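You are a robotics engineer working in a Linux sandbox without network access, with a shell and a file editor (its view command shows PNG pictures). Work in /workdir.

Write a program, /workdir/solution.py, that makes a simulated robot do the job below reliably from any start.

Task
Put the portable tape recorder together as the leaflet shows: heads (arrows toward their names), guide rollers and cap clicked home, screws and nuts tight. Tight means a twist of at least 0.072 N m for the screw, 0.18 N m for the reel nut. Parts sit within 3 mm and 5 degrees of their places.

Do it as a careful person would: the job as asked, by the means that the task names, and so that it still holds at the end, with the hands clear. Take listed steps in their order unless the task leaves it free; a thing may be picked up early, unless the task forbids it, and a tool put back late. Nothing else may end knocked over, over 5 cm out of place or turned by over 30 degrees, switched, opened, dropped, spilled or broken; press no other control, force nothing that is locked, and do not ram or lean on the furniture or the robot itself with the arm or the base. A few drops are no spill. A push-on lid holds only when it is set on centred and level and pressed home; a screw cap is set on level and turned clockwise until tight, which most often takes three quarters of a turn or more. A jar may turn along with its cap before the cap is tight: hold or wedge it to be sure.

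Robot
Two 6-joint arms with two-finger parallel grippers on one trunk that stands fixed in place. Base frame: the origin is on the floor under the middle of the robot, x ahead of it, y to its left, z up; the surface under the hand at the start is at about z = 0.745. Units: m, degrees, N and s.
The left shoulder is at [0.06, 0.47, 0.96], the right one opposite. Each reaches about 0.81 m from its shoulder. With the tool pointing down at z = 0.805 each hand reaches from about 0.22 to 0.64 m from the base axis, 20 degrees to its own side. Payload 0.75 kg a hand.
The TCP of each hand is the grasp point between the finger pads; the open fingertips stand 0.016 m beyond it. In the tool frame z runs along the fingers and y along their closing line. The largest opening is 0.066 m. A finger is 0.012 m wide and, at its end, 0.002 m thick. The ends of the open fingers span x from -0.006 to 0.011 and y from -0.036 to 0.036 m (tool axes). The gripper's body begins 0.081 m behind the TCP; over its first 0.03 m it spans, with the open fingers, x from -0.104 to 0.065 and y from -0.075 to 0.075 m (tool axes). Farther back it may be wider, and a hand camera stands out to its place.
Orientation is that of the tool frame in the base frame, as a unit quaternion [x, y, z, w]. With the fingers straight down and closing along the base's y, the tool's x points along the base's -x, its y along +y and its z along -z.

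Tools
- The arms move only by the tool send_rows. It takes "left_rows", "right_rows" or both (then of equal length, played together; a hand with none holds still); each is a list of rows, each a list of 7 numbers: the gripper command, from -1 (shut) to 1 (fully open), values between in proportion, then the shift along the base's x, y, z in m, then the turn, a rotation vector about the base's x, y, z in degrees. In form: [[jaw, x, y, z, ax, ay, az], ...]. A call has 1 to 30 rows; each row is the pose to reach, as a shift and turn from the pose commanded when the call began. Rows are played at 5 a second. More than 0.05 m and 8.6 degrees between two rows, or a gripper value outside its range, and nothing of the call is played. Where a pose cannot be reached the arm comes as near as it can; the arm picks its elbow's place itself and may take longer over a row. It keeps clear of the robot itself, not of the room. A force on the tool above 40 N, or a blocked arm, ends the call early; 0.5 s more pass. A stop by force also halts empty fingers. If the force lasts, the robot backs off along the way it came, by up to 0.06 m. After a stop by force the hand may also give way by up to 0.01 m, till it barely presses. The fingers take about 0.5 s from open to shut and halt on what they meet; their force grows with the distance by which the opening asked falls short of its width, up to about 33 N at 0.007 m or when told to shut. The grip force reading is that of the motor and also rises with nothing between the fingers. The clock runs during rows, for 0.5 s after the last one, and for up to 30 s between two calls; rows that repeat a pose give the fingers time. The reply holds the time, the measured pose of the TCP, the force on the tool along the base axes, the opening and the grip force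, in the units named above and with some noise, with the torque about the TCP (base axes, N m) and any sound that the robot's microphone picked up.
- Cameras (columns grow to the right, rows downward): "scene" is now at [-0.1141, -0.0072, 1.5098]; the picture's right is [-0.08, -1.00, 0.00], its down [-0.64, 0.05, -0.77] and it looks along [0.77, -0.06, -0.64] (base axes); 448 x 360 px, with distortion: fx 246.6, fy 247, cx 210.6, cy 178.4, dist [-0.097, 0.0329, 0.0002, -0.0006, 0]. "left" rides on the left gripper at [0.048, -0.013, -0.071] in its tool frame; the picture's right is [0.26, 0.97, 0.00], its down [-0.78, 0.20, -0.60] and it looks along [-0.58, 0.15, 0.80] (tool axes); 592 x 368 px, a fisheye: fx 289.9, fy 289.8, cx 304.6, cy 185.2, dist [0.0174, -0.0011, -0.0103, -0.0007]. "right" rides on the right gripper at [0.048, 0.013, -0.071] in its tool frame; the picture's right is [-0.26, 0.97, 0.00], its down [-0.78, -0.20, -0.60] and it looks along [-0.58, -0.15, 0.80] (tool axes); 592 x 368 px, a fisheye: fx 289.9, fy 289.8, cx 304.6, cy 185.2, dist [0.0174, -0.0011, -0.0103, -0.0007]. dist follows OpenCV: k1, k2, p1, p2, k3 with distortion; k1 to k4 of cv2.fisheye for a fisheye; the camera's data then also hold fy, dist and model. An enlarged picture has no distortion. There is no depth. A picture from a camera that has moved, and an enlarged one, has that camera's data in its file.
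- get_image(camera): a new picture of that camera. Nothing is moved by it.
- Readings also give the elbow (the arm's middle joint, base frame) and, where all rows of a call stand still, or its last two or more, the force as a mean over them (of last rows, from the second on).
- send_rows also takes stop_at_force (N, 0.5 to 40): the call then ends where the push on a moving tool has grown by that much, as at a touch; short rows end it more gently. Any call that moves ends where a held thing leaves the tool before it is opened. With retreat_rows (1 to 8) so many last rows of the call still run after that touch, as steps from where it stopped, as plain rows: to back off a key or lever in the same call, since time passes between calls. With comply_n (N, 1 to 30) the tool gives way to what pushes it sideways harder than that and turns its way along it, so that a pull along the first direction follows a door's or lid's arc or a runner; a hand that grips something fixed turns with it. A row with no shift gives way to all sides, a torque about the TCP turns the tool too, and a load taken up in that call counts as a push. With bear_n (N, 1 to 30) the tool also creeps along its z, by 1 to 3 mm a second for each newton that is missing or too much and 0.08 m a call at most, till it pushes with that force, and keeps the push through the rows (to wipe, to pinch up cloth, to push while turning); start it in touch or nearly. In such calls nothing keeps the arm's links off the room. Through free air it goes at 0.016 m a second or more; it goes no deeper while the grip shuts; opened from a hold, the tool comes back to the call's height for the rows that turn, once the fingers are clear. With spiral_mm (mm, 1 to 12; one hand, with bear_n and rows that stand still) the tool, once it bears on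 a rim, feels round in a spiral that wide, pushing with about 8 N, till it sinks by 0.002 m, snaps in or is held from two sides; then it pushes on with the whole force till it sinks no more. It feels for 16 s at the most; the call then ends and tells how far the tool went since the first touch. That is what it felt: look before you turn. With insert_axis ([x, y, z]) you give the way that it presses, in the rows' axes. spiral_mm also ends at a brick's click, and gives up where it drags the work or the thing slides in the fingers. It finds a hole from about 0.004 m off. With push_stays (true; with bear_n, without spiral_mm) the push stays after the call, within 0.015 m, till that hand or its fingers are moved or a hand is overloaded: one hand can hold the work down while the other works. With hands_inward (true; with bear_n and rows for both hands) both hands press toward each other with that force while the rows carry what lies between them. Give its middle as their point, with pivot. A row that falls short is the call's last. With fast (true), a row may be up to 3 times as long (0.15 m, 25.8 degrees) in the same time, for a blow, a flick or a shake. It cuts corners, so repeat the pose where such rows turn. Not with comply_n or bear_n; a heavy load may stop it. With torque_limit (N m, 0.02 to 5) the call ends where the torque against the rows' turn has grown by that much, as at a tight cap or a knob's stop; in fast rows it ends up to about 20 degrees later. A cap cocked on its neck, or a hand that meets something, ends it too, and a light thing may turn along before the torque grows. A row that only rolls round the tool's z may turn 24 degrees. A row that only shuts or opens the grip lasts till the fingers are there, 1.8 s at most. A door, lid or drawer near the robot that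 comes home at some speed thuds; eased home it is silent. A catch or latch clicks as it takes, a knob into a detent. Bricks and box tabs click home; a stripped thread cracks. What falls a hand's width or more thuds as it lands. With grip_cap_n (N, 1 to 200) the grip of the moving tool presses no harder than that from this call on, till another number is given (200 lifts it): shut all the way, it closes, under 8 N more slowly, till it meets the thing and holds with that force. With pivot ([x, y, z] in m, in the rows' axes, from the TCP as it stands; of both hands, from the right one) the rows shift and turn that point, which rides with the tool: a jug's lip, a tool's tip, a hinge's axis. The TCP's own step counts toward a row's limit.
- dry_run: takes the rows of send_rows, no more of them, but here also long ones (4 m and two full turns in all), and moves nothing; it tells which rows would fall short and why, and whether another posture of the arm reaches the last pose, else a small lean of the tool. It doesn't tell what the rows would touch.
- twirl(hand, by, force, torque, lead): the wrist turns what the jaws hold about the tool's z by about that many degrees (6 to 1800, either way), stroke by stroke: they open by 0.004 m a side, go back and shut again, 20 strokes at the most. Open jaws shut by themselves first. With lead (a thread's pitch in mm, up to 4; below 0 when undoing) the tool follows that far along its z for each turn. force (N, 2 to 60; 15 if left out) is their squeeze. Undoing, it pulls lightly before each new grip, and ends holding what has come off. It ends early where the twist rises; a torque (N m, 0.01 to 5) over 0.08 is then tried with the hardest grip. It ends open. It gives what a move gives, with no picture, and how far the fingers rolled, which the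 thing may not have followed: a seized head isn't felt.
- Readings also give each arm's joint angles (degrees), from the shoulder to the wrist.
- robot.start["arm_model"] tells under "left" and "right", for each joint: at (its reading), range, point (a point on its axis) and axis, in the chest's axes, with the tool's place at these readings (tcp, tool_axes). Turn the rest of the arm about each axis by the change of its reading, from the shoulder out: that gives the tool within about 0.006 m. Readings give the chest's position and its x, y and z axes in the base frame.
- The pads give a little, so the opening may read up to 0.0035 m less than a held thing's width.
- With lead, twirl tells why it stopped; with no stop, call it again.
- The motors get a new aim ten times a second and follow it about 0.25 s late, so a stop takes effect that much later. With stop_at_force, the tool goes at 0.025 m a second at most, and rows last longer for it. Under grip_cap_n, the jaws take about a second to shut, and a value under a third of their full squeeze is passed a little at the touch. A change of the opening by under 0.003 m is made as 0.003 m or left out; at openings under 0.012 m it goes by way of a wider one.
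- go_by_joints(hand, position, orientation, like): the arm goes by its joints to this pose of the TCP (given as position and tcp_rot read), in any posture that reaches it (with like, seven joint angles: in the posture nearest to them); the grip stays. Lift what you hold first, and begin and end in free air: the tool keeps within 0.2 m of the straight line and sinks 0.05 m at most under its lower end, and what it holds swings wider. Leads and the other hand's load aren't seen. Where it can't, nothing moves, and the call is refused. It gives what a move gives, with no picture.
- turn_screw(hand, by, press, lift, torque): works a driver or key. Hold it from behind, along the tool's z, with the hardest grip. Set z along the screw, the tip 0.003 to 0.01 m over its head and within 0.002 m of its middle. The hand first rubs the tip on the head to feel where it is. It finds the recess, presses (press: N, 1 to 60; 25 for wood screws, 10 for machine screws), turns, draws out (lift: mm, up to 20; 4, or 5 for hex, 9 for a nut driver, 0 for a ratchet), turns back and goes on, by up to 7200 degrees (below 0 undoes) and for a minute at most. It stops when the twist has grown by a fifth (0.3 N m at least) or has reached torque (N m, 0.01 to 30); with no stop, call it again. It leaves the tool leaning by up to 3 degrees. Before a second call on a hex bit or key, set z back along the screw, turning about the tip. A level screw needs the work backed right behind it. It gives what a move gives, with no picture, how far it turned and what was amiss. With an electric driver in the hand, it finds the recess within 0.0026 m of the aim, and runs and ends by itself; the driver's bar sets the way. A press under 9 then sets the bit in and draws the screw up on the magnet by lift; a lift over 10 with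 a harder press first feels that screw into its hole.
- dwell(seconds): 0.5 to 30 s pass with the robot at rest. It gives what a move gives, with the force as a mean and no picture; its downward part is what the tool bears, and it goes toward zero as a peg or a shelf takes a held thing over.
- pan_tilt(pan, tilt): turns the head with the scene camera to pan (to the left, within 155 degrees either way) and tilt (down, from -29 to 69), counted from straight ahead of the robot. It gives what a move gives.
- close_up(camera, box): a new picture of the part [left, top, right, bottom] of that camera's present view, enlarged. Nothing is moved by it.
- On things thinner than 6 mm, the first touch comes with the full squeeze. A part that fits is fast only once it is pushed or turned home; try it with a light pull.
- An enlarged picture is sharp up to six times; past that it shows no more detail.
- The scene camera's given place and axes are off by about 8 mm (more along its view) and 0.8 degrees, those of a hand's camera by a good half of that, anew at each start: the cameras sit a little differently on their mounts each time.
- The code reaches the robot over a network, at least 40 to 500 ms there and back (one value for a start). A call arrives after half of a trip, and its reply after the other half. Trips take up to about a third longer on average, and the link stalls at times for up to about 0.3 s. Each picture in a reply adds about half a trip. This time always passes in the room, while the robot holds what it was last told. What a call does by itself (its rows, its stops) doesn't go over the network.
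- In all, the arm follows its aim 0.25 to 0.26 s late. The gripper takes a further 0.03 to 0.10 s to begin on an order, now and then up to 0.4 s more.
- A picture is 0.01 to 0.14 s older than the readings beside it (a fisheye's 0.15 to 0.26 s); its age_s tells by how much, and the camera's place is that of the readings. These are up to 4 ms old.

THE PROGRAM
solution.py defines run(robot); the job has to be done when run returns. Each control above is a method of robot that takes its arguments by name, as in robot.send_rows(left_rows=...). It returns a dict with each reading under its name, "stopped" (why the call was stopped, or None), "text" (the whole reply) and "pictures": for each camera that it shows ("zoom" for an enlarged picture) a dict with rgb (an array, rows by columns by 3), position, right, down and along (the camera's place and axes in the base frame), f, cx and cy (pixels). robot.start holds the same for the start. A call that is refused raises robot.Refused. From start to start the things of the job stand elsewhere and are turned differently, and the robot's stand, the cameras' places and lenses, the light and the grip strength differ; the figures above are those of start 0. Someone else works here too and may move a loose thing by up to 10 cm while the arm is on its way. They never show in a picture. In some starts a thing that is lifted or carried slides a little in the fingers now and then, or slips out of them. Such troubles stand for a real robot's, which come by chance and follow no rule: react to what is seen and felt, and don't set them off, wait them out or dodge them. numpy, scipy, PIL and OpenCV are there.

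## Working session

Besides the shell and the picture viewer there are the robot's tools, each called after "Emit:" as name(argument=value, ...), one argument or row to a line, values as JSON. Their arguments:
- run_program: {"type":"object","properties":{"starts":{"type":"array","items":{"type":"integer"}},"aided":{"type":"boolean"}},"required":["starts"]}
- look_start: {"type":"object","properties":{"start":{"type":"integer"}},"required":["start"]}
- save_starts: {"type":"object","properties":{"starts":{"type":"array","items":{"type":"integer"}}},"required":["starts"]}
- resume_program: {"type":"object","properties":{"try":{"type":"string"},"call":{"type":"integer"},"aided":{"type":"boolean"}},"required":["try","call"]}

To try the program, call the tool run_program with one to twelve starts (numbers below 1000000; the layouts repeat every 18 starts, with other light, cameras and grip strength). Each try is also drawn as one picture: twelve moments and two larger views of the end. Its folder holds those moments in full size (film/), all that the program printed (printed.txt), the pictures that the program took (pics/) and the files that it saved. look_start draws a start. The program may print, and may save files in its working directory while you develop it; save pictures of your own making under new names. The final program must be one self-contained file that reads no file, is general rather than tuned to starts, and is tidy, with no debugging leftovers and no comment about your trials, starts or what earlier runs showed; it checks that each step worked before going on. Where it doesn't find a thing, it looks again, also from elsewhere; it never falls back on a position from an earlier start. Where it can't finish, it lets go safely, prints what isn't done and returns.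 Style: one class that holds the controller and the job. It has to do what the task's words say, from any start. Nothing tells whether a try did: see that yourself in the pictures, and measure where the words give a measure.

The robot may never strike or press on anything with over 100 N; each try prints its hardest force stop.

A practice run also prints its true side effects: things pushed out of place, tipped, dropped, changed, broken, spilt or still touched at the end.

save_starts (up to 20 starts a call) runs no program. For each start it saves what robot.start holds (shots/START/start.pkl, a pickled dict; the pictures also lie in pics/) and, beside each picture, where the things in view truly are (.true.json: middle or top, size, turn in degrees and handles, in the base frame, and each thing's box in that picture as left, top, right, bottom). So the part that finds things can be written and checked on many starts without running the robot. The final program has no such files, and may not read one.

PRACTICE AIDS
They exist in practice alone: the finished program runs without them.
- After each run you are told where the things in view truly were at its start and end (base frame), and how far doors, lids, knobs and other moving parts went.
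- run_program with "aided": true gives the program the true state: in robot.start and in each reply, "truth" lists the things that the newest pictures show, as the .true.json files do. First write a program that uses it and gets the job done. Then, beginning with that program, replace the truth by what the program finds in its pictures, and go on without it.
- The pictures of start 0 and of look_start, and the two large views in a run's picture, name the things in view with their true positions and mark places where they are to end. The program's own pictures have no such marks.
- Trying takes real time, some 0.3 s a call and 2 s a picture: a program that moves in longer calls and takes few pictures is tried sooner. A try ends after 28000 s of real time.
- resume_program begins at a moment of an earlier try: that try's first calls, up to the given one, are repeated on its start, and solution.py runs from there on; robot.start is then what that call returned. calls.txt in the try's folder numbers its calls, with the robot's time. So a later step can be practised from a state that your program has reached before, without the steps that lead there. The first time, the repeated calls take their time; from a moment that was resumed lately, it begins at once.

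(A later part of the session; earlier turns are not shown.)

```bash
cd /workdir; cat dev/src/e_robot.py
```

```text
# ---------------------------------------------------------------- the robot

LAG = np.radians([[-0.2, -1.6, -0.55, -0.12, -0.3, -0.12], [0.2, -0.5, -0.1, 0.12, -0.05, 0.12]])
PLAY = np.radians([0.4, 1.0, 0.5, 0.3, 0.25, 0.25])
STIFFNESS = np.array([100, 255, 180, 60, 110, 15])
TIP = shift(z=15)
LEAN_BACK = {"left": frame(origin=(0.2, 0.68, 1)) @ leaning(55, 0), "right": frame(origin=(0.2, -0.68, 1)) @ leaning(-55, 0)}
OFFSETS, MOUNT = {"left": slice(0, 6), "right": slice(12, 18)}, {"left": slice(6, 12), "right": slice(18, 24)}
FLEX, PLACE = slice(24, 30), slice(30, 36)
FLEX_SPREAD = spread(0.7, 0.3)


class Mishap(Exception):
    """A step did not work out; the job looks again and tries anew."""


def line(start, end, millimetres, degrees=7.5):
    """Evenly spaced poses from one pose (left out) to another."""
    step = apart(start, end)
    count = int(max(np.linalg.norm(step[:3]) / MM / millimetres, np.degrees(np.linalg.norm(step[3:])) / degrees)) + 1
    return [nudged(start, step * (i + 1) / count) for i in range(count)]


def jacobian(hand, joints):
    """The tool's shift and turn, in the base's axes, for a turn of each joint."""
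    tool, moved = tool_at(hand, joints), tool_at(hand, joints + 1e-5 * np.eye(6))
    return np.c_[moved[:, :3, 3] - tool[:3, 3], rotvec(moved[:, :3, :3] @ tool[:3, :3].T)].T / 1e-5


class Assembler:
    """The controller and the job."""

    def __init__(self, robot):
        self.robot, self.reply = robot, robot.start
        self.arms = {hand: SimpleNamespace(aim=self.joints(hand), lag=LAG.copy(), rising=np.ones(6, bool), jaw=1.0, parked=False,
                                           mount=inv(self.read_pose(hand)) @ camera_pose(robot.start["pictures"][hand]))
                     for hand in HANDS}
        self.errors, self.doubt = np.zeros(36), np.zeros((36, 36))
        for hand in HANDS:
            self.doubt[OFFSETS[hand], OFFSETS[hand]] = np.diag(np.radians([0.5, 0.5, 0.5, 1.5, 1.5, 3.5]) ** 2)
            self.doubt[MOUNT[hand], MOUNT[hand]] = spread((3.5, 3.5, 6), 0.6)
        self.surveyed, self.looked_from = None, np.eye(4)
        self.things, self.held, self.snapped = [], None, False
        self.floor, self.bare = np.full(MAP_SIZE, TABLE, np.float32), np.ones(MAP_SIZE, bool)

    # ---- where the hands and the recorder are

    def read_pose(self, hand):
        return frame(Rotation.from_quat(self.reply[hand + "_tcp_rot"]).as_matrix(), self.reply[hand + "_position"])

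    def joints(self, hand):
        """The motors' angles, made finer than their readings with the help of the tool's pose."""
        mirror = -1 if hand == "left" else 1
        angles = np.radians(self.reply[hand + "_joint angles"])[[0, 1, 3, 4, 5, 6]] * (mirror, 1, 1, mirror, 1, mirror)
        tool, pose = tool_at(hand, angles), self.read_pose(hand)
        miss = np.r_[pose[:3, 3] - tool[:3, 3], rotvec(pose[:3, :3] @ tool[:3, :3].T)]
        weights = np.array([5, 5, 5, 0.8, 0.8, 0.8])
        gain = jacobian(hand, angles) * weights[:, None]
        return angles + np.linalg.solve(gain.T @ gain + np.eye(6), gain.T @ (miss * weights))

    def gap(self, hand):
        return self.reply[hand + "_width"] / MM

    def tool(self, hand, errors=None, joints=None):
        """Where the tool truly is, as far as the pictures have told."""
        errors = self.errors if errors is None else errors
        joints = self.joints(hand) if joints is None else joints
        return nudged(tool_at(hand, joints + errors[OFFSETS[hand]]), errors[FLEX])

    def mount(self, hand, errors=None):
        return nudged(self.arms[hand].mount, (self.errors if errors is None else errors)[MOUNT[hand]])

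    def recorder(self, errors=None):
        return nudged(self.surveyed, (self.errors if errors is None else errors)[PLACE])

    def scenery(self, *without):
        """The shapes of the recorder and of the things that lie about or are fitted, in the world."""
        return placed(lumps(RECORDER.shape), self.recorder()) + [
            body for thing in self.things if not any(thing is other for other in without)
            for body in placed(lumps(thing.kind.shape), self.pose_of(thing))]

    def pose_of(self, thing):
        return self.recorder() @ thing.pose if thing.seat else thing.pose

    def reliefs(self, *without):
        return reliefs_of(self.floor, self.scenery(*without))

    # ---- moving

    def send(self, hand, aims, gaps=None, **options):
        """Plays joint aims as rows; tells why the robot stopped early, if it did."""
        arm = self.arms[hand]
        jaws = [arm.jaw] * len(aims) if gaps is None else np.clip(np.array(gaps) / 33 - 1, -1, 1)
        for first in range(0, len(aims), 30):
            base, poses = tool_at(hand, arm.aim), tool_at(hand, np.array(aims[first:first + 30]))
            turns = np.degrees(rotvec(poses[:, :3, :3] @ base[:3, :3].T))
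            rows = np.c_[jaws[first:first + 30], poses[:, :3, 3] - base[:3, 3], turns]
            self.reply = self.robot.send_rows(**{hand + "_rows": rows.tolist()}, **options)
            arm.aim, arm.jaw, arm.parked = aims[first:first + 30][-1], rows[-1, 0], False
            self.snapped |= "snap" in self.reply["text"]
            stopped = self.reply["stopped"]
            if stopped:
                self.swing_to(hand, self.joints(hand) + arm.lag.mean(0), like=list(self.reply[hand + "_joint angles"]))
                return stopped
        return None

    def swing_to(self, hand, aim, **options):
        """Gives an arm a new aim by its joints, whatever it was told before."""
        pose, self.arms[hand].aim = tool_at(hand, aim), aim
        try:
            self.reply = self.robot.go_by_joints(hand=hand, position=pose[:3, 3].tolist(),
                                                 orientation=Rotation.from_matrix(pose[:3, :3]).as_quat().tolist(), **options)
        except self.robot.Refused:
            self.arms[hand].aim = self.joints(hand) + self.arms[hand].lag.mean(0)

    def follow(self, hand, tools, gaps=None, pushes=None, **options):
        """Takes the tool through true poses, allowing for the joints' sag and friction, and pushing down (N) if asked."""
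        arm, before, aims = self.arms[hand], self.joints(hand), []
        wanted = joints_for(hand, np.array(tools) @ inv(nudged(np.eye(4), self.errors[FLEX]))) - self.errors[OFFSETS[hand]]
        for i, joints in enumerate(wanted):
            moves = abs(joints - before) > np.radians(0.12)
            arm.rising, before = np.where(moves, joints > before, arm.rising), np.where(moves, joints, before)
            aims.append(joints + np.where(arm.rising, arm.lag[1], arm.lag[0]))
            if pushes is not None:
                aims[-1] -= jacobian(hand, joints)[2] * pushes[i] / STIFFNESS
        poses, steps = tool_at(hand, np.array([arm.aim] + aims)), []
        for i in range(len(aims)):
            count = len(line(poses[i], poses[i + 1], 48, 8.4))
            steps += [(i, (k + 1) / count) for k in range(count)]
        ends = [arm.aim] + aims
        return self.send(hand, [ends[i] + share * (ends[i + 1] - ends[i]) for i, share in steps],
                         None if gaps is None else [np.broadcast_to(gaps, len(aims))[i] for i, _ in steps], **options)

    def glide(self, hand, tools, gaps=None):
        """Follows poses through free air."""
        stopped = self.follow(hand, tools, gaps)
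        if stopped:
            raise Mishap(stopped)
        self.learn_lag(hand)

    def learn_lag(self, hand):
        """Notes how far the joints rest behind their aims. Only the shoulder's lag is learnt for each direction apart."""
        arm = self.arms[hand]
        change = arm.aim - self.joints(hand) - np.where(arm.rising, arm.lag[1], arm.lag[0])
        arm.lag += change
        arm.lag[int(not arm.rising[1]), 1] -= change[1]

    def nudge(self, hand, goal):
        """A small, slow step toward a pose. The large joints turn back only for a good reason; the wrist makes up for them."""
        arm, tool = self.arms[hand], self.tool(hand)
        gain, tip = jacobian(hand, self.joints(hand)), (tool @ TIP)[:3, 3]
        gain[:3] += np.cross(gain[3:].T, tip - tool[:3, 3]).T
        miss = np.r_[(goal @ TIP)[:3, 3] - tip, rotvec(goal[:3, :3] @ tool[:3, :3].T)]
        weights, large, options = np.array([1000, 1000, 800, 50, 50, 30]), np.arange(6) < 3, []
        for flips in np.ndindex(2, 2, 2, 1, 1, 1):
            rising = arm.rising ^ np.bool_(flips)
            found = lsq_linear(np.vstack([gain * weights[:, None], 40 * np.eye(6)]), np.r_[miss * weights, np.zeros(6)],
                               (np.where(large & rising, 0, -1), np.where(large & ~rising, 0, 1)), "bvls")
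            options.append((found.cost + 0.3 * sum(flips), found.x))
        step = 0.9 * min(options, key=lambda option: option[0])[1]
        back = (abs(step) > np.radians(0.03)) & ((step > 0) != arm.rising)
        arm.rising = arm.rising ^ back
        step += 0.7 * back * np.sign(step) * PLAY
        stopped = self.send(hand, [arm.aim + step])
        if stopped:
            raise Mishap(stopped)

    def settle(self, hand, goal, within, pace=12, gap=None):
        """Brings the fingertips down to a pose, to within so many millimetres if friction allows."""
        for _ in range(2):
            step = apart(self.tool(hand), goal)
            if np.linalg.norm(step[:3]) > 4.5 * MM or np.linalg.norm(step[3:]) > np.radians(1.5) or gap:
                above = shift(z=1.5) @ goal
                detour = [shift(z=5) @ above] if self.tool(hand)[2, 3] < above[2, 3] + MM else []
                self.glide(hand, line(self.tool(hand), (detour + [above])[0], pace) + [above] * len(detour), gap)
            gap = None
            for _ in range(6):
                miss = ((self.tool(hand) - goal) @ TIP)[:3, 3] / MM
                if np.hypot(*miss[:2]) < within and abs(miss[2]) < max(1.5 * within, 1.2):
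                    self.learn_lag(hand)
                    return
                self.nudge(hand, goal)
            self.learn_lag(hand)

    def travel(self, hand, goal, gap=None):
        """Up, across and down to a pose, clear of everything on the way."""
        self.park(HANDS[hand == "left"])
        here = self.tool(hand)
        first, last = joints_for(hand, here), joints_for(hand, goal)
        count = int(max(np.linalg.norm(goal[:3, 3] - here[:3, 3]) / 0.04, np.degrees(np.linalg.norm(last - first)) / 9)) + 2
        shares = np.linspace(0, 1, count + 1)
        shares = 0.5 * shares + 0.25 * (1 - np.cos(np.pi * shares))
        path = tool_at(hand, first + shares[:, None] * (last - first))
        path[:, :3, 3] = here[:3, 3] + shares[:, None] * (goal[:3, 3] - here[:3, 3])
        points = np.vstack(hand_points(50) + ((carry(self.held.pose, footprint(self.held.kind)),) if self.held else ()))
        fine = np.array([pose for a, b in zip(path, path[1:]) for pose in line(a, b, 10)])
        rise = (22 - headroom(self.reliefs(self.held)[2], fine, points)) * MM
        height = np.where(rise > 0, fine[:, 2, 3] + rise, 0).max()
        path[:, 2, 3] = np.maximum(path[:, 2, 3], height)
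        self.glide(hand, line(here, path[0], 25) + list(path[1:]) + line(path[-1], goal, 20), gap)

    def park(self, hand):
        """Takes an arm out of the other's way and out of the head camera's view."""
        arm, goal = self.arms[hand], LEAN_BACK[hand]
        if not arm.parked:
            here = self.tool(hand)
            if here[2, 3] < 0.95:
                self.follow(hand, line(here, frame(origin=(0, 0, 0.96 - here[2, 3])) @ here, 35))
            self.swing_to(hand, joints_for(hand, goal))
            arm.lag, arm.parked = LAG.copy(), True

    def grip(self, hand, gap, **options):
        return self.send(hand, [self.arms[hand].aim], [gap], **options)

    # ---- looking with a hand's camera

    def look(self, hand, box=(140, 0, 470, 330)):
        """A view from a resting hand. What the arm's flex was elsewhere is forgotten as it moves on."""
        self.send(hand, [self.arms[hand].aim])
        picture = self.robot.close_up(camera=hand, box=list(box))["pictures"]["zoom"]
        step, self.looked_from = apart(self.looked_from, self.tool(hand)), self.tool(hand)
        kept = np.exp(-np.linalg.norm(step[:3]) / 0.12 - np.linalg.norm(step[3:]) / 0.7)
        self.errors[FLEX] *= kept
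        self.doubt[FLEX] *= kept
        self.doubt[:, FLEX] *= kept
        self.doubt[FLEX, FLEX] += (1 - kept ** 2) * FLEX_SPREAD
        view = make_view(picture, np.eye(4))
        view.hand = hand
        return self.restated(view)

    def restated(self, view, *without):
        """The view with the camera's pose as now believed, and with all that can hide things from it but those given."""
        tool = self.tool(view.hand)
        view.pose = tool @ self.mount(view.hand)
        view.screens = placed(fingers_shape(self.gap(view.hand), 75, 1), tool)
        for thing in self.things:
            if not any(thing is other for other in without):
                if thing is self.held:
                    view.screens += placed(lumps(thing.kind.shape), tool @ thing.pose)
                elif thing.seat:
                    view.screens += placed(lumps(thing.kind.shape), self.pose_of(thing))
        return view

    def observe(self, view, shape, predict, least):
        """Corrects the errors' estimate by where a shape, predicted from them in the camera's frame, shows in a view."""
        guess = predict(self.errors)
        gain = np.array([apart(guess, predict(self.errors + step)) for step in 1e-5 * np.eye(36)]).T / 1e-5
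        covariance = gain @ self.doubt @ gain.T + spread(0.15, 0.08)
        found = fit(view, shape, view.pose @ guess, covariance, 8 * (np.trace(covariance[3:, 3:]) > np.radians(0.75) ** 2))
        if found.score < 0.7:
            found = fit(view, shape, view.pose @ guess, 2 * covariance, 8)
        if found.score < least:
            return False
        spreads = self.doubt @ gain.T
        self.errors = self.errors + spreads @ np.linalg.solve(covariance, apart(view.pose @ guess, found.pose))
        self.doubt = self.doubt - spreads @ np.linalg.solve(np.eye(6) + found.information @ covariance, found.information) @ spreads.T
        return True

    def sight_recorder(self, view):
        hand, joints = view.hand, self.joints(view.hand)
        return self.observe(self.restated(view), RECORDER.shape, lambda errors: inv(
            self.tool(hand, errors, joints) @ self.mount(hand, errors)) @ self.recorder(errors), 0.4)

    def sight_fingers(self, view):
        """The black fingers show best in a picture whose bright parts are flattened."""
        dark = make_view(dict(rgb=np.minimum(view.rgb, np.uint8(np.percentile(view.rgb, 60) * 0.6)), f=view.f,
                              cx=view.centre[0], cy=view.centre[1]), view.pose)
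        return self.observe(dark, fingers_shape(self.gap(view.hand)), lambda errors: inv(self.mount(view.hand, errors)), 0.8)

    def calibrate(self, hand):
        """Learns the camera's mount from the fingers, and the joints' offsets from the recorder seen in several postures."""
        reliefs, deck = self.reliefs(), self.recorder()
        middle = deck[:3, 3] + (-0.04, 0.05 if hand == "left" else -0.05, 0)
        outward = np.degrees(np.arctan2(*(middle - SHOULDER[hand])[1::-1]))
        for side, lean in ((0, -30), (35, 25), (-35, -40)):
            options = np.array([frame(origin=middle) @ leaning(outward + side + 180 * (lean < 0) + veer, np.sign(lean) * tilt)
                                @ turn("y", -20) @ shift(z=-back) @ turn("y", 20)
                                for veer in (0, -15, 15) for tilt in abs(lean) + np.array([0, 10, 20]) for back in (110, 150, 190)])
            self.travel(hand, options[(tool_costs(hand, options, reliefs, 66).clip(max=99)
                                       + 0.02 * np.arange(len(options))).argmin()], 66)
            view = self.look(hand, (120, 0, 488, 368))
            self.sight_fingers(view)
            self.sight_recorder(view)

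    # ---- taking and placing

    def sight_resting(self, view, thing, reach):
        """Finds a loose thing in a hand's view, near where it was last seen."""
        part, before = thing.kind, thing.pose
        self.restated(view, thing)
        middle = carry(before, part.middle)
        if reach:
            add_paints(view, mat_tint(view))
            found = find(view, part, np.r_[middle[:2], thing.level], reach, ((2, 2, 1.5), (1, 1, 6)), 0)
            if part.radius > 0.05:
                found = fit(view, part.shape, before, seen_from(inv(before) @ frame(origin=middle), spread((5, 5, 1.5), (1, 1, 4))), 6)
        else:
            found = fit(view, part.shape, before, seen_from(inv(before) @ frame(origin=middle), spread((1, 1, 0.8), (1, 1, 2))), 0)
        if found.score < 0.4:
            raise Mishap(f"the {thing.name} is not where it was")
        alike = copies(part, found.pose)
        thing.pose = alike[np.einsum("kij,ij->k", alike[:, :3, :3], before[:3, :3]).argmax()]
        return np.degrees(np.linalg.norm(apart(before, thing.pose)[3:])) < 25

    def take(self, thing, leg):
        """Grips a resting thing as planned, after two looks from ever nearer; False if it lies otherwise than thought."""
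        hand, part = leg.hand, thing.kind
        thing.pose = leg.start

        def grasp(back=0, up=0):
            return shift(z=up + leg.rise) @ tools_for(thing.pose @ leg.hold, leg.lean, part.room) @ shift(z=-back)

        wide = min(part.width + 9, 66)
        self.travel(hand, grasp(40, 20), min(part.width + 30, 66))
        if not self.sight_resting(self.look(hand), thing, 0.02):
            return False
        self.settle(hand, grasp(10, 12), 1.5, gap=wide)
        self.sight_resting(self.look(hand, (185, 40, 425, 280)), thing, 0)
        self.settle(hand, grasp(4, 8), 0.6)
        self.settle(hand, grasp(), 0.6, 4)
        self.grip(hand, 0)
        thing.pose, self.held = inv(self.tool(hand)) @ thing.pose, thing
        thing.pose[1, 3] -= (thing.pose @ leg.hold)[1, 3]
        self.check_grip(hand)
        self.glide(hand, line(self.tool(hand), shift(z=15) @ self.tool(hand), 6))
        return True

    def check_grip(self, hand):
        if abs(self.gap(hand) - self.held.kind.width + 2) > 4.5:
            raise Mishap(f"the {self.held.name} is not between the fingers")

    def sight_held(self, view, loose):
        """Measures how the held thing sits between the fingers."""
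        thing, tool = self.held, self.tool(view.hand)
        self.check_grip(view.hand)
        self.restated(view, thing)
        doubt = spread((1.5, 0.4, 1.5), (2, 4, 2)) if loose else spread((0.6, 0.3, 0.6), (1, 1.5, 1))
        found = fit(view, thing.kind.shape, tool @ thing.pose, seen_from(inv(thing.pose) @ shift(z=12), doubt), 3)
        if found.score > 0.3:
            thing.pose = inv(tool) @ found.pose

    def offer(self, hand, seat, tool):
        """Holds the part in line with its seat, just clear of the pin or hole."""
        clear = seat.mouth - seat.pose[2, 3] / MM - self.held.kind.lead
        self.travel(hand, tool(clear + 20))
        for loose, height, within in ((True, 7, 1), (False, 3, 0.5)):
            view = self.look(hand)
            self.sight_held(view, loose)
            self.sight_recorder(view)
            self.settle(hand, tool(clear + height), within, 6)

    def height_above(self, hand, goal):
        """How far (mm) the held part is above its pose in the recorder's frame."""
        return (self.tool(hand) @ self.held.pose)[2, 3] / MM - (self.recorder() @ goal)[2, 3] / MM

    def release(self, hand, up=25):
        """Opens a little, then draws the hand straight up."""
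        thing, tool = self.held, self.tool(hand)
        self.grip(hand, min(thing.kind.width + 9, 66))
        thing.pose, self.held = tool @ thing.pose, None
        self.glide(hand, line(self.tool(hand), shift(z=up) @ tool, 8))

    def put_down(self, hand, pose):
        thing = self.held
        self.travel(hand, shift(z=20) @ pose @ inv(thing.pose))
        self.sight_held(self.look(hand), True)
        goal = pose @ inv(thing.pose)
        self.settle(hand, shift(z=6) @ goal, 2)
        self.follow(hand, line(self.tool(hand), shift(z=-1.5) @ goal, 3))
        self.release(hand)
        thing.pose, thing.level = pose, TABLE

    def seat_costs(self, part, seat, reliefs):
        """The poses in which a part may go onto its seat, in the recorder's frame, and their costs by grasp."""
        yaws = np.arange(0, 360, 10 if seat.name != "head cover" else 360)
        goals = seat.pose @ turn("z", yaws)
        costs = grasp_costs(part, self.recorder() @ shift(z=6 * (seat.task == "screw")) @ goals, reliefs)
        if seat.task == "screw":
            costs = np.max([np.roll(costs, back, 0) for back in range(6)], 0)
        elif part.period == 360:
            costs += abs(wrapped(yaws))[:, None, None, None] / 120
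        return goals, costs

    def fetch(self, seat):
        """Takes a part for a seat in a grasp that suits it, handing it over or turning it on the table if need be."""
        for _ in range(8):
            options = []
            for thing in self.things:
                if thing.name == seat.name and not thing.seat:
                    reliefs = self.reliefs(thing)
                    goals, costs = self.seat_costs(thing.kind, seat, reliefs)
                    options.append((first_leg(thing.kind, thing.pose, self.recorder() @ goals, costs, reliefs, self.bare), thing))
            leg, thing = min(options, key=lambda option: option[0].cost)
            if not np.isfinite(leg.cost):
                raise Mishap(f"there is no way to bring the {seat.name} to its place")
            if self.take(thing, leg):
                if leg.last:
                    return leg.hand, inv(self.recorder()) @ leg.end
                self.put_down(leg.hand, leg.end)
        raise Mishap(f"the {seat.name} could not be brought into a fit grasp")
```

```bash
cd /workdir; cat dev/harness.py dev/exp5.py dev/exp6.py dev/exp7.py dev/t_surv.py dev/fake.py dev/sub.py
```

```text
"""dev only: logging wrappers round the program"""
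import os,traceback
from dbg import *
START=int(os.getcwd().split('start')[-1]) if 'start' in os.getcwd() else -1
F=open('log.txt','w') if START>=0 else sys.stdout
CALLS=[];N=[0];A=[None];PICS=[]
def say(*a):
    t=A[0].reply.get('time_s',0) if A[0] else 0
    print('%6.0f'%t,*[round(float(x),2) if isinstance(x,(float,np.floating)) else x for x in a],file=F,flush=True)
def mmdeg(s): return (np.array(s)*[1e3,1e3,1e3,57.3,57.3,57.3]).round(1)
def save(im,tag):
    N[0]+=1;n=f'v{N[0]:03d}_{tag}.jpg'.replace(' ','_');cv2.imwrite(n,im[...,::-1],[1,88]);return n
def wrap(name,before=None,after=None,cls=None):
    cls=cls or main.Assembler;f=getattr(cls,name)
    def g(*a,**k):
        c=before(*a,**k) if before else None
        r=f(*a,**k)
        if after: after(c,r,*a,**k)
        return r
    setattr(cls,name,g)
FITS=[];VIEW=[None]
def flush():
    v=VIEW[0]
    if v is not None:
        n=save(v.im,v.hand);VIEW[0]=None
def _look(c,v,s,*a,**k):
    flush();v.im=(np.sqrt(v.rgb/255)*255).astype(np.uint8);VIEW[0]=v;say('look',v.hand,'-> v%03d'%(N[0]+1))
    pickle.dump(dict(rgb=v.rgb,f=v.f,cx=v.centre[0],cy=v.centre[1],pose=v.pose,tool=s.tool(v.hand),gap=s.gap(v.hand),rec=s.recorder(),things=[(t.name,t.pose,bool(t.seat),t is s.held) for t in s.things]),open('v%03d.pkl'%(N[0]+1),'wb'))
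_fit=main.fit
def fit_(view,shape,guess,cov,keep=4):
    t=time.process_time();r=_fit(view,shape,guess,cov,keep);FITS.append((r,mmdeg(apart(guess,r.pose)),time.process_time()-t));return r
main.fit=fit_
def _obs(c,r,s,view,shape,predict,least):
    f,d,t=FITS[-1];say('  rec' if shape is RECORDER.shape else '  fingers',r,f.score,f.points,d,'%.1fs'%t)
    draw(view,shape,view.pose@predict(s.errors),VIEW[0].im,(255,0,0) if r else (255,0,255),9)
def _rest0(s,view,thing,reach): return thing.pose.copy()
def _rest(c,r,s,view,thing,reach):
    f=max(FITS[-5 if reach else -1:],key=lambda f:-np.linalg.norm(f[0].pose[:3,3]-thing.pose[:3,3]))[0]
    say('  rest',thing.name,r,f.score,'moved',(carry(thing.pose,thing.kind.middle)-carry(c,thing.kind.middle))*1e3,'at',carry(thing.pose,thing.kind.middle)*1e3,'tilt',tilt_of(thing.pose));draw(view,thing.kind.shape,thing.pose,view.im,(0,255,0),9)
def _held0(s,view,*a): return s.held.pose.copy()
def _held(c,r,s,view,*a):
    f=FITS[-1][0];h=s.held;g=(0,0,h.kind.grip*MM)
    say('  held',f.score,'grip at',carry(h.pose,g)*1e3,'slid',(carry(h.pose,g)-carry(c,g))*1e3,np.degrees(rotvec(h.pose[:3,:3]@c[:3,:3].T)).round(1),'gap',s.gap(view.hand));draw(view,h.kind.shape,s.tool(view.hand)@h.pose,view.im,(0,255,0),9)
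def _send0(s,hand,*a,**k): return s.arms[hand].aim.copy(),s.joints(hand)
def _send(c,r,s,hand,aims,gaps=None,**k):
    CALLS.append(dict(hand=hand,aim0=c[0],q0=c[1],aims=np.array(aims),q=s.joints(hand),lead=s.arms[hand].rising.copy(),F=s.reply[hand+'_ft_force'],M=s.reply[hand+'_moment'],t=s.reply['time_s'],w=s.gap(hand),stopped=r,caller=traceback.extract_stack()[-4].name))
    if r: say('  !!',r[:150])
def _settle0(s,*a,**k): return len(CALLS)
def _settle(c,r,s,hand,goal,within,*a,**k): say('  settle',len(CALLS)-c,'calls, miss',(carry(s.tool(hand),(0,0,.015))-carry(goal,(0,0,.015)))*1e3,'of',within)
def _take0(s,thing,leg): say('TAKE',thing.name,leg.hand,'lean',leg.lean,'cost',leg.cost,'rise',leg.rise,'last',leg.last,'end',leg.end[:3,3],round(yaw_of(leg.end)),round(tilt_of(leg.end)))
def _grip(c,r,s,hand,gap,**k): say('  grip',gap,'->',s.gap(hand),s.reply[hand+'_gripper_force'])
def install():
    wrap('look',None,_look);wrap('observe',None,_obs);wrap('sight_resting',_rest0,_rest);wrap('sight_held',_held0,_held);wrap('send',_send0,_send);wrap('settle',_settle0,_settle);wrap('take',_take0);wrap('grip',None,_grip)
def from_truth(s):
    T=truth_of(START);t=[t for t in T if 'tape' in t['name']][0]
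    s.surveyed=frame(origin=[*t['centre'][:2],TABLE+DECK])@turn('z',t['yaw'])@shift(0,5.5);s.doubt[PLACE,PLACE]=spread((4,4,1),(.1,.1,1))
    return T
class Counting:
    def __init__(s,robot): s.r=robot;s.n=0;s.start=robot.start;s.Refused=getattr(robot,'Refused',Exception)
    def __getattr__(s,name):
        f=getattr(s.r,name)
        def g(**k):
            r=f(**k);s.n+=1
            if name!='close_up':
                extra=[l for l in r.get('text','').split('\n') if l and not l.startswith(('time_s','left_','right_','chest','head pan','left joints allow','right joints allow','stopped in','stops so far'))]
                if extra: say('  ##',s.n,extra)
            return r
        return g
def dump(s):
    d={k:v for k,v in s.__dict__.items() if k not in('robot','floor','bare','reply')};d['bare']=np.packbits(s.bare);d['floor']=cv2.imencode('.png',np.uint8(((s.floor-TABLE)*1e3).round().clip(0,255)))[1]
    kinds=[t.kind for t in s.things]
    for t in s.things: t.kind=None
    pickle.dump(d,open('state%04d.pkl'%s.robot.n,'wb'))
    for t,k in zip(s.things,kinds): t.kind=k
    say('state at call',s.robot.n)
def restore(s,path):
    d=pickle.load(open(path,'rb'));s.__dict__.update(d);s.bare=np.unpackbits(d['bare'])[:MAP_SIZE[0]*MAP_SIZE[1]].reshape(MAP_SIZE)>0;s.floor=np.float32(cv2.imdecode(d['floor'],0)*MM+TABLE)
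    s.robot.n=int(path[-8:-4])
    for t in s.things:
        t.kind={**KINDS,**CLUTTER}[t.name]
        if t.seat: t.seat=min(LEAFLET,key=lambda x:(x.name!=t.name)+abs(x.pose-t.seat.pose).sum())
def guarded(job):
    def run(robot):
        install();robot=Counting(robot)
        if robot.start['time_s']>0:
            s=object.__new__(main.Assembler);s.robot=robot;s.reply=robot.start
        else: s=main.Assembler(robot)
        A[0]=s
        try: job(s)
        except Exception: say(traceback.format_exc())
        flush();pickle.dump(CALLS,open('calls.pkl','wb'));say('end',np.degrees(s.errors[0:6]),mmdeg(s.errors[6:12]),np.degrees(s.errors[12:18]),mmdeg(s.errors[18:24]),mmdeg(s.errors[30:]),'cpu',time.process_time())
    return run
def truth_things(s,T):
    for t in T:
        if t['name'] in KINDS:
            k=KINDS[t['name']];s.things.append(SimpleNamespace(name=t['name'],kind=k,pose=frame(origin=[*t['centre'][:2],TABLE])@turn('z',t['yaw'])@k.rests[0],seat=None,level=TABLE))
def quick_survey(s):
    T=from_truth(s);truth_things(s,T)
    for h in HANDS: s.park(h)
    s.bare[:130]=False;s.bare[:,:330]=False;s.bare[600:]=False;s.bare[:,1200:]=False
    pic=stitch([l['pic'] for l in pickle.load(open(f'/workdir/runs/009_start{START%18}/log.pkl','rb')) if l['tag']=='tile'])
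    v=make_view(pic,camera_pose(pic));add_paints(v,mat_tint(v));r=find_recorder(v);v.pose=s.surveyed@inv(r.pose)@v.pose
    found,_=find_things(v,['block','screwdriver','reel nut','reel nut'],TABLE,table_mask(v)&~silhouette(v,RECORDER.shape,s.surveyed))
    s.things=[t for t in s.things if t.name!='reel nut']
    for n,f in found: s.things.append(SimpleNamespace(name=n,kind={**KINDS,**CLUTTER}[n],pose=f.pose,seat=None,level=TABLE))
from harness import *
import harness
def off(s,hand):
    t=s.held;P=inv(s.recorder())@s.tool(hand)@t.pose;return (P[:3,3]-CUR[0].pose[:3,3])*1e3,round(float(tilt_of(P)),1)
CUR=[None]
def _f(c,r,s,hand,tools,gaps=None,pushes=None,**k):
    who=traceback.extract_stack()[-3].name
    if who in('slide','press','swing'):
        say('   ',who,len(tools),'push',None if pushes is None else round(float(pushes[-1])),*(off(s,hand) if s.held else [((inv(s.recorder())@s.tool(hand)@TIP)[:3,3]-CUR[0].pose[:3,3])*1e3]),'F',np.round(s.reply[hand+'_ft_force']),'M',s.reply[hand+'_moment'])
def _i(c,r,s,hand,t):
    say('  INSPECT',t.name,r,(t.pose-t.seat.pose)[:3,3]*1e3,'yaw',yaw_of(t.pose),'tilt',tilt_of(t.pose),'truth',[(np.round((carry(inv(TR[0]),x['centre'])-t.seat.pose[:3,3]-t.kind.middle)*1e3,1).tolist(),x['yaw'],x['tilt']) for x in s.reply.get('truth',[]) if x['name']==t.name and x['centre'][2]>.81])
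    draw(VIEW[0],t.kind.shape,s.pose_of(t),VIEW[0].im,(0,255,0),9)
TR=[None]
def strokes(s,thing,n):
    st=best_stroke(thing.kind,s.upright(thing),s.reliefs(thing),np.where(TURNS<0,200/abs(TURNS+.01),np.inf),True);hand=st.hand
    T=s.upright(thing)@st.grasp;say('STROKE',hand,st.by,st.cost,'tilt',180-tilt_of(T))
    s.clasp(thing,st);y0=yaw_of(thing.pose);wide=thing.kind.width+12;still=0;h0=s.height_of(thing)
    for i in range(n):
        T=s.tool(hand);c=(s.recorder()@thing.seat.pose)[:3,3];ms=[]
        for k in range(3):
            s.swing(hand,thing.seat,st.by/3,0.3,3);t=s.tool(hand);ms.append(np.dot(s.reply[hand+'_moment'],t[:3,2]))
        say('  stroke',i,'dz',(s.tool(hand)-T)[2,3]*1e3,'Mtool',np.array(ms))
        s.grip(hand,wide);E=s.tool(hand)
        s.glide(hand,[shift(z=min(j+1,4)*2)@swung(E,c,-st.by*a) for j,a in enumerate(np.linspace(0,1,int(-st.by/8)+2)[1:])])
        s.inspect(hand,thing);thing.pose=frame(origin=thing.pose[:3,3])@turn('z',y0)
        if i%3==0: dump(s)
        still=still+1 if s.height_of(thing)<1.2 else 0
        if still>2+300/-st.by: break
        s.settle(hand,s.upright(thing)@st.grasp,1,4);s.grip(hand,0)
    s.unclasp(hand,thing)
SETS={0:[3,4],1:[11,13,15],2:[6,7,8,9],3:[1,2]}
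def job(s):
    wrap('follow',None,_f);wrap('inspect',None,_i)
    quick_survey(s);TR[0]=s.surveyed.copy()
    for h in HANDS: s.calibrate(h)
    for i in SETS[START//18%4]:
        seat=CUR[0]=LEAFLET[i];say('=====',seat.name);dump(s)
        thing=s.insert(seat);dump(s)
        if seat.task=='click': s.click(thing)
        if seat.task=='screw': strokes(s,thing,14)
run=guarded(job)
from harness import *
import exp5
def body(s):
    hand='left';base=s.read_pose(hand)
    def test(tag,poses):
        for p in poses:
            row=[1,*(p[:3,3]-base[:3,3]),*np.degrees(rotvec(p[:3,:3]@base[:3,:3].T))]
            t=s.robot.r.dry_run(left_rows=[[float(x) for x in row]])['text'];pts=carry(p,np.vstack(hand_points(66)))
            say(tag,p[:3,3],'low',[round((pts[pts[:,0]<x,2].min(initial=9)-TABLE)*1e3) for x in(.16,.19,.22,.25,.28)],'body' in t,t[:0] if 'body' not in t else t[t.index('body'):][:40])
    base=tool_at(hand,s.arms[hand].aim)
    test('vert',[frame(origin=(x,.1,z))@leaning(-60,0) for x in(.15,.18,.21,.24) for z in (.765,.79,.82)])
    for tag,az,tl in(('under',0,45),('above',180,-45),('u60',0,60),('a60',180,-60),('side',-50,45),('sidea',130,-45)):
        test(tag,[frame(origin=(x,.1,.76))@leaning(az,tl) for x in(.27,.3,.33,.36,.39)])
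    say(s.robot.r.dry_run(left_rows=[[1,0,0,0,0,0,0]])['text'][:300])
def job(s):
    restore(s,{23:'/workdir/runs/021_start23/state0338.pkl',6:'/workdir/runs/021_start6/state0267.pkl'}[START])
    exp5.TR[0]=s.surveyed.copy();wrap('inspect',None,exp5._i)
    thing=[t for t in s.things if t.seat and t.seat.task=='screw'][0];seat=thing.seat
    st=best_stroke(thing.kind,s.upright(thing),s.reliefs(thing),np.where(TURNS<0,200/abs(TURNS+.01),np.inf),True);hand=st.hand
    s.clasp(thing,st);y0=yaw_of(thing.pose);wide=thing.kind.width+12;h=s.height_of(thing);c=(s.recorder()@seat.pose)[:3,3]
    def T(a,h): return s.recorder()@seat.pose@shift(z=h)@turn('z',y0+a)@st.grasp
    A=np.linspace(0,st.by,int(-st.by/8)+2);n=len(A)
    for i in range(15):
        h=max(h-.25,0);ms=[]
        for part in np.array_split(A,2):
            s.follow(hand,[T(a,h) for a in part],pushes=[2]*len(part));t=s.tool(hand);M=np.array(s.reply[hand+'_moment']);F=np.array(s.reply[hand+'_ft_force']);ms+=[M@t[:3,2],(M+np.cross(t[:3,3]-c,F))[2],np.degrees(s.arms[hand].aim-s.joints(hand))[5]]
        z=(inv(T(st.by,0))@s.tool(hand));say('stroke',i,'Mtool,Mz,lag6',np.array(ms),'dz',(s.tool(hand)-T(st.by,0))[2,3]*1e3,'gap',s.gap(hand))
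        s.glide(hand,[T(st.by,h)]*2+[T(a,h+3) for a in A[::-1]],wide)
        if i%2: s.inspect(hand,thing)
        s.settle(hand,T(0,h),1.2,4);s.grip(hand,0)
    s.unclasp(hand,thing)
    if START==6: s.park('left');s.follow('left',line(s.tool('left'),frame(origin=(.35,.2,.95))@leaning(-30,0),40));body(s)
run=guarded(job)
from harness import *
import re
def job(s):
    for h in HANDS: s.park(h)
    hand='left';y=.1
    for tag,az,tl in(('v0',0,0),('v-90',-90,0),('v-45',-45,0),('out15',0,-15),('out30',0,-30),('out45',0,-45),('side-90',-90,30),('o-135',-135,20),('o-135b',-135,35),('a30',180,-30),('a45',180,-45),('a60',180,-58)):
        xs=np.arange(.36 if tl<-25 and az==180 else .30,0,-.005)[:30]
        s.swing_to(hand,joints_for(hand,frame(origin=(.4,y,.95))@leaning(az,tl)));base=tool_at(hand,s.arms[hand].aim)
        for jaw in (1,-.2):
            poses=[frame(origin=(x,y,.762))@leaning(az,tl) for x in xs]
            rows=[[jaw,*(p[:3,3]-base[:3,3]),*np.degrees(rotvec(p[:3,:3]@base[:3,:3].T))] for p in poses]
            if jaw<0: s.grip(hand,26)
            else: s.grip(hand,66)
            try: t=s.robot.r.dry_run(left_rows=[[float(x) for x in r] for r in rows])['text']
            except Exception as e: t=str(e)
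            m=re.search(r'\(row (\d+): ([^;]+)',t)
            say(tag,jaw,('%.3f '%xs[int(m.group(1))-1]+m.group(2)) if m else t[:80])
run=guarded(job)
from dbg import *
import resource
ims=[]
for s in map(int,sys.argv[1:]):
    L=pickle.load(open(f'runs/009_start{s}/log.pkl','rb'));pic=stitch([l['pic'] for l in L if l['tag']=='tile']);t0=time.time();del L
    v=make_view(pic,camera_pose(pic));add_paints(v,mat_tint(v));table=table_mask(v);blank(v,~table);r=find_recorder(v);T=truth_of(s)
    t=[t for t in T if 'tape' in t['name']][0];R=frame(origin=[*t['centre'][:2],TABLE+DECK])@turn('z',t['yaw'])@shift(0,5.5)
    print(s,'rec',round(r.colour,2),round(r.score,2),apart(R,r.pose)*[1e3,1e3,1e3,57,57,57],round(time.time()-t0,1))
    v.pose=R@inv(r.pose)@v.pose;im=draw(v,RECORDER.shape,R);blank(v,silhouette(v,placed(lumps(RECORDER.shape),R),3))
    found=find_things(v,[x.name for x in LEAFLET]+list(CLUTTER),TABLE)
    out=[]
    for n,f in found:
        k={**KINDS,**CLUTTER}[n];c=carry(f.pose,k.middle);e=min([np.linalg.norm(c[:2]-t['centre'][:2])*1e3 for t in T if t['name']==n],default=-1)
        out.append(f"{n[:2]+n[-3:]}:{f.merit:.2f}/{e:.0f}");draw(v,k.shape,f.pose,im);cv2.putText(im,n[:6],tuple(np.int32(pixels(v,c)+(15,-15)).tolist()),0,.6,(255,255,0),2)
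    im[v.stuff&table]=im[v.stuff&table]//2+np.uint8((0,0,120))
    print('  ',len(found),' '.join(out),round(time.time()-t0,1),resource.getrusage(0).ru_maxrss//1000);cv2.imwrite(f'/tmp/s{s}.png',im[...,::-1])
"""a kinematic stand-in for the robot: catches coding errors only"""
import os,sys
sys.path.insert(0,'/workdir/dev')
from dbg import *
class Fake:
    def __init__(s,n):
        s.start=pickle.load(open(f'/workdir/shots/{n%18}/start.pkl','rb'));s.r=dict(s.start,stopped=None,text='')
        s.p={h:frame(Rotation.from_quat(s.r[h+'_tcp_rot']).as_matrix(),s.r[h+'_position']) for h in HANDS}
    def set(s,h,p):
        s.p[h]=p;q=joints_for(h,p);p=tool_at(h,q);q=np.degrees(q);m=-1 if h=='left' else 1
        s.r=dict(s.r);s.r.update({h+'_position':p[:3,3],h+'_tcp_rot':Rotation.from_matrix(p[:3,:3]).as_quat(),h+'_joint angles':[m*q[0],q[1],0,q[2],m*q[3],q[4],m*q[5]]});return s.r
    def go_by_joints(s,hand,position,orientation,like=None): return s.set(hand,frame(Rotation.from_quat(orientation).as_matrix(),position))
    def send_rows(s,**k):
        for h in HANDS:
            if h+'_rows' in k:
                R=np.array([[0]*7]+k[h+'_rows']);assert len(R)<=31
                assert np.linalg.norm(np.diff(R[:,1:4],axis=0),axis=1).max()<=.05
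                Q=Rotation.from_rotvec(R[:,4:],degrees=True);assert np.degrees((Q[1:]*Q[:-1].inv()).magnitude()).max()<=8.6
                s.set(h,frame(Q[-1].as_matrix()@s.p[h][:3,:3],s.p[h][:3,3]+R[-1,1:4]));s.r["text"]="snap";s.r[h+'_width']=(R[-1,0]+1)*.033 if R[-1,0]>-1 else s.width();s.r['time_s']+=.2*(len(R)-1)+.7
        return s.r
    def close_up(s,camera,box): return dict(pictures=dict(zoom=dict(rgb=np.random.randint(60,70,(592,592,3)).astype(np.uint8),f=442,cx=296,cy=350)))
"""usage: from sub import sub; sub('e_robot', old, new)"""
import glob,os
def sub(name,old,new,count=1):
    p=glob.glob(f'/workdir/dev/src/{name}*.py')[0] if '/' not in name else name
    s=open(p).read();assert s.count(old)>=1,('missing',old[:70]);assert count!=1 or s.count(old)==1,('many',old[:70])
    open(p,'w').write(s.replace(old,new))
def cut(name,start,end,new):
    p=glob.glob(f'/workdir/dev/src/{name}*.py')[0] if '/' not in name else name
    s=open(p).read();a=s.index(start);b=s.index(end,a+1) if end else len(s);open(p,'w').write(s[:a]+new+s[b:])
def build(): os.system('python3 /workdir/dev/build.py')
```

```bash
cd /workdir; cat dev/exp4.py | head -30; cat dev/dbg.py; cat dev/t_dim.py; ls -la /tmp/rests.pkl; cat /tmp/tf.py; python3 dev/t_surv.py 3; python3 -c "
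import cv2;im=cv2.imread('/tmp/s3.png');print(im.shape);cv2.imwrite('/tmp/s3s.png',cv2.resize(im,None,fx=.6,fy=.6,interpolation=cv2.INTER_AREA))"
```

```text
from harness import *
from exp3 import seen
def job(s):
    restore(s,'/workdir/runs/015_start5/state0101.pkl');hand='left'
    thing=[t for t in s.things if t.seat][0];k=thing.kind;c=(s.recorder()@thing.seat.pose)[:3,3]
    T0=s.tool(hand);P0=s.pose_of(thing)
    def see(): thing.pose=inv(s.recorder())@s.tool(hand)@inv(T0)@P0;seen(s,hand,thing);say('   truth',[(t['centre'],t['yaw']) for t in s.reply.get('truth',[]) if t['name']=='record head'])
    def twist(to):
        T=s.tool(hand);by=to-yaw_of(thing.pose);s.follow(hand,[swung(T,c,a) for a in np.linspace(0,by,int(abs(by)/4)+3)[1:]]);say('F',s.reply[hand+'_ft_force'],s.reply[hand+'_moment']);see()
    for yaw in (-25,-14,-7):
        twist(yaw);T=s.tool(hand);snap=False
        for p in (8,14,18,22,25):
            r=s.follow(hand,[s.tool(hand)]*3,pushes=np.linspace(p-4,p,3));say('  press',p,(s.tool(hand)[:3,3]-T[:3,3])*1e3,s.reply[hand+'_ft_force'])
            if 'snap' in s.reply['text']: snap=True;break
        s.follow(hand,[s.tool(hand)]*2);see()
        if snap: break
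    twist(0);twist(15);s.grip(hand,30);see();say(s.reply.keys())
run=guarded(job)
import sys,pickle,time,glob,json; sys.path.insert(0,'/workdir/dev')
from main import *
import main
np.set_printoptions(precision=2,suppress=True,linewidth=200)
def sheet(ims,cols,name='/workdir/dev/m.png',size=None):
    if size: ims=[cv2.resize(i,size,interpolation=cv2.INTER_AREA) for i in ims]
    h=max(i.shape[0] for i in ims);w=max(i.shape[1] for i in ims);M=np.zeros((h*((len(ims)+cols-1)//cols),w*cols,3),np.uint8)
    for k,i in enumerate(ims): M[h*(k//cols):,w*(k%cols):][:i.shape[0],:i.shape[1]]=i
    cv2.imwrite(name,M[...,::-1])
def draw(view,shape,pose,im=None,col=(255,0,0),r=12):
    im=(np.sqrt(view.rgb/255)*255).astype(np.uint8) if im is None else im
    p,_=outline(view,shape,pose,4,2000)
    for u in pixels(view,carry(pose,p)): cv2.circle(im,tuple(np.round(u*16).astype(int).tolist()),r,col,-1,cv2.LINE_AA,4)
    return im
def truth_of(s):
    th={}
    for f in glob.glob(f'/workdir/shots/{s%18}/pics/*.true.json'):
        d=json.load(open(f));d=d if isinstance(d,list) else d.get('things',d)
        for t in d: th[(t['name'],tuple(t['centre']))]=t
    return list(th.values())
from dbg import *
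def load(f,name):
    d=pickle.load(open('/workdir/runs/'+f+'.pkl','rb'));v=make_view(d,d['pose'],placed(fingers_shape(d['gap'],75,1),d['tool']));k=KINDS[name]
    c=[t[1] for t in d['things'] if t[0]==name and not t[2] and not t[3]];p=min(c,key=lambda p:np.linalg.norm(p[:3,3]-d['tool'][:3,3]))
    add_paints(v,mat_tint(v));r=find(v,k,np.r_[carry(p,k.middle)[:2],TABLE],.02,((2,2,1.5),(.3,.3,6)));return v,r.pose
def tune(build,D,V,steps=(.6,.3,.15)):
    def sc(D): return np.mean([fit(v,build(D),p,spread(1.2,(.3,.3,1)),0).score for v,p in V])
    best=sc(D);print('start',best)
    for st in steps:
        for _ in range(2):
            for k in D:
                for s in (st,-st):
                    while (x:=sc({**D,k:D[k]+s}))>best+1e-3: best=x;D[k]+=s
    print(best,{k:round(x,2) for k,x in D.items()});ims=[]
    for v,p in V:
        f=fit(v,build(D),p,spread(1.2,(1.5,1.5,1)),0);print(round(f.score,2),tilt_of(f.pose).round(1),(f.pose[2,3]-TABLE)*1e3)
        c=np.int32(pixels(v,carry(f.pose,(0,0,.008))));im=draw(v,build(D),f.pose,r=6);ims.append(im[max(c[1]-110,0):c[1]+110,c[0]-110:c[0]+110])
    sheet(ims,3,'/tmp/m.png',(440,440))
def zoomed(v,point,r,S=440):
    c=pixels(v,point);z=S/(2*r*1e-3*v.f/np.linalg.norm(v.pose[:3,3]-point))
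    return make_view(dict(rgb=cv2.warpAffine(v.rgb,np.c_[z*np.eye(2),S/2-z*c],(S,S),flags=cv2.INTER_CUBIC),f=v.f*z,cx=S/2+z*(v.centre[0]-c[0]),cy=S/2+z*(v.centre[1]-c[1])),v.pose,v.screens)
def over(v,shape,p,middle,r,S=440):
    big=zoomed(v,carry(p,middle),r,S);im=(np.sqrt(big.rgb/255)*255).astype(np.uint8);pts,_=outline(big,shape,p,9,2000)
    for u in pixels(big,carry(p,pts)): cv2.circle(im,tuple(np.round(u*16).astype(int).tolist()),16,(0,0,255),-1,cv2.LINE_AA,4)
    return im
def load2(f,name):
    """held or fitted"""
    d=pickle.load(open('/workdir/runs/'+f+'.pkl','rb'));v=make_view(d,d['pose'],placed(fingers_shape(d['gap'],75,1),d['tool']));k=KINDS[name]
    p=[(d['tool'] if t[3] else d['rec'])@t[1] for t in d['things'] if t[0]==name and (t[2] or t[3])][-1]
    return v,fit(v,k.shape,p,spread(1.5,(3,3,4)),4).pose
-rw-r--r-- 1 agent agent 2222 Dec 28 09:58 /tmp/rests.pkl
import sys,os;sys.path.insert(0,'/workdir/dev')
from fake import *
import harness,importlib
exp=importlib.import_module(sys.argv[1])
real=harness._fit
harness._fit=lambda v,s,g,c,k=4: SimpleNamespace(pose=g,score=.9,information=np.eye(6)*1e6,points=100) if hasattr(v,'hand') or v.size[0]==592 else real(v,s,g,c,k)
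rf=main.find
def find(v,t,p,*a):
    if not hasattr(v,'hand'): return rf(v,t,p,*a)
    th=min(harness.A[0].things,key=lambda x:np.linalg.norm(x.pose[:2,3]-p[:2]));return main.fit(v,t.shape,th.pose,None)
main.find=find
main.Assembler.check_grip=lambda s,h: None
f=Fake(harness.START);f.width=lambda:.018
exp.run(f)
3 rec 0.75 0.87 [ 7.97 -3.11 -2.26 -0.53  0.13 -0.93] 7.9
   19 block:1.45/-1 emeel:1.42/3 emeel:1.38/2 reble:1.45/3 reble:1.30/2 scver:1.24/-1 hever:1.20/1 caeve:1.32/2 guler:1.32/1 guler:1.28/3 piler:1.42/1 renut:1.38/-1 renut:1.38/-1 rocap:1.38/3 screw:1.34/2 screw:1.31/3 eread:1.38/3 reead:1.33/2 plead:1.20/2 23.0 286
(635, 1823, 3)
```

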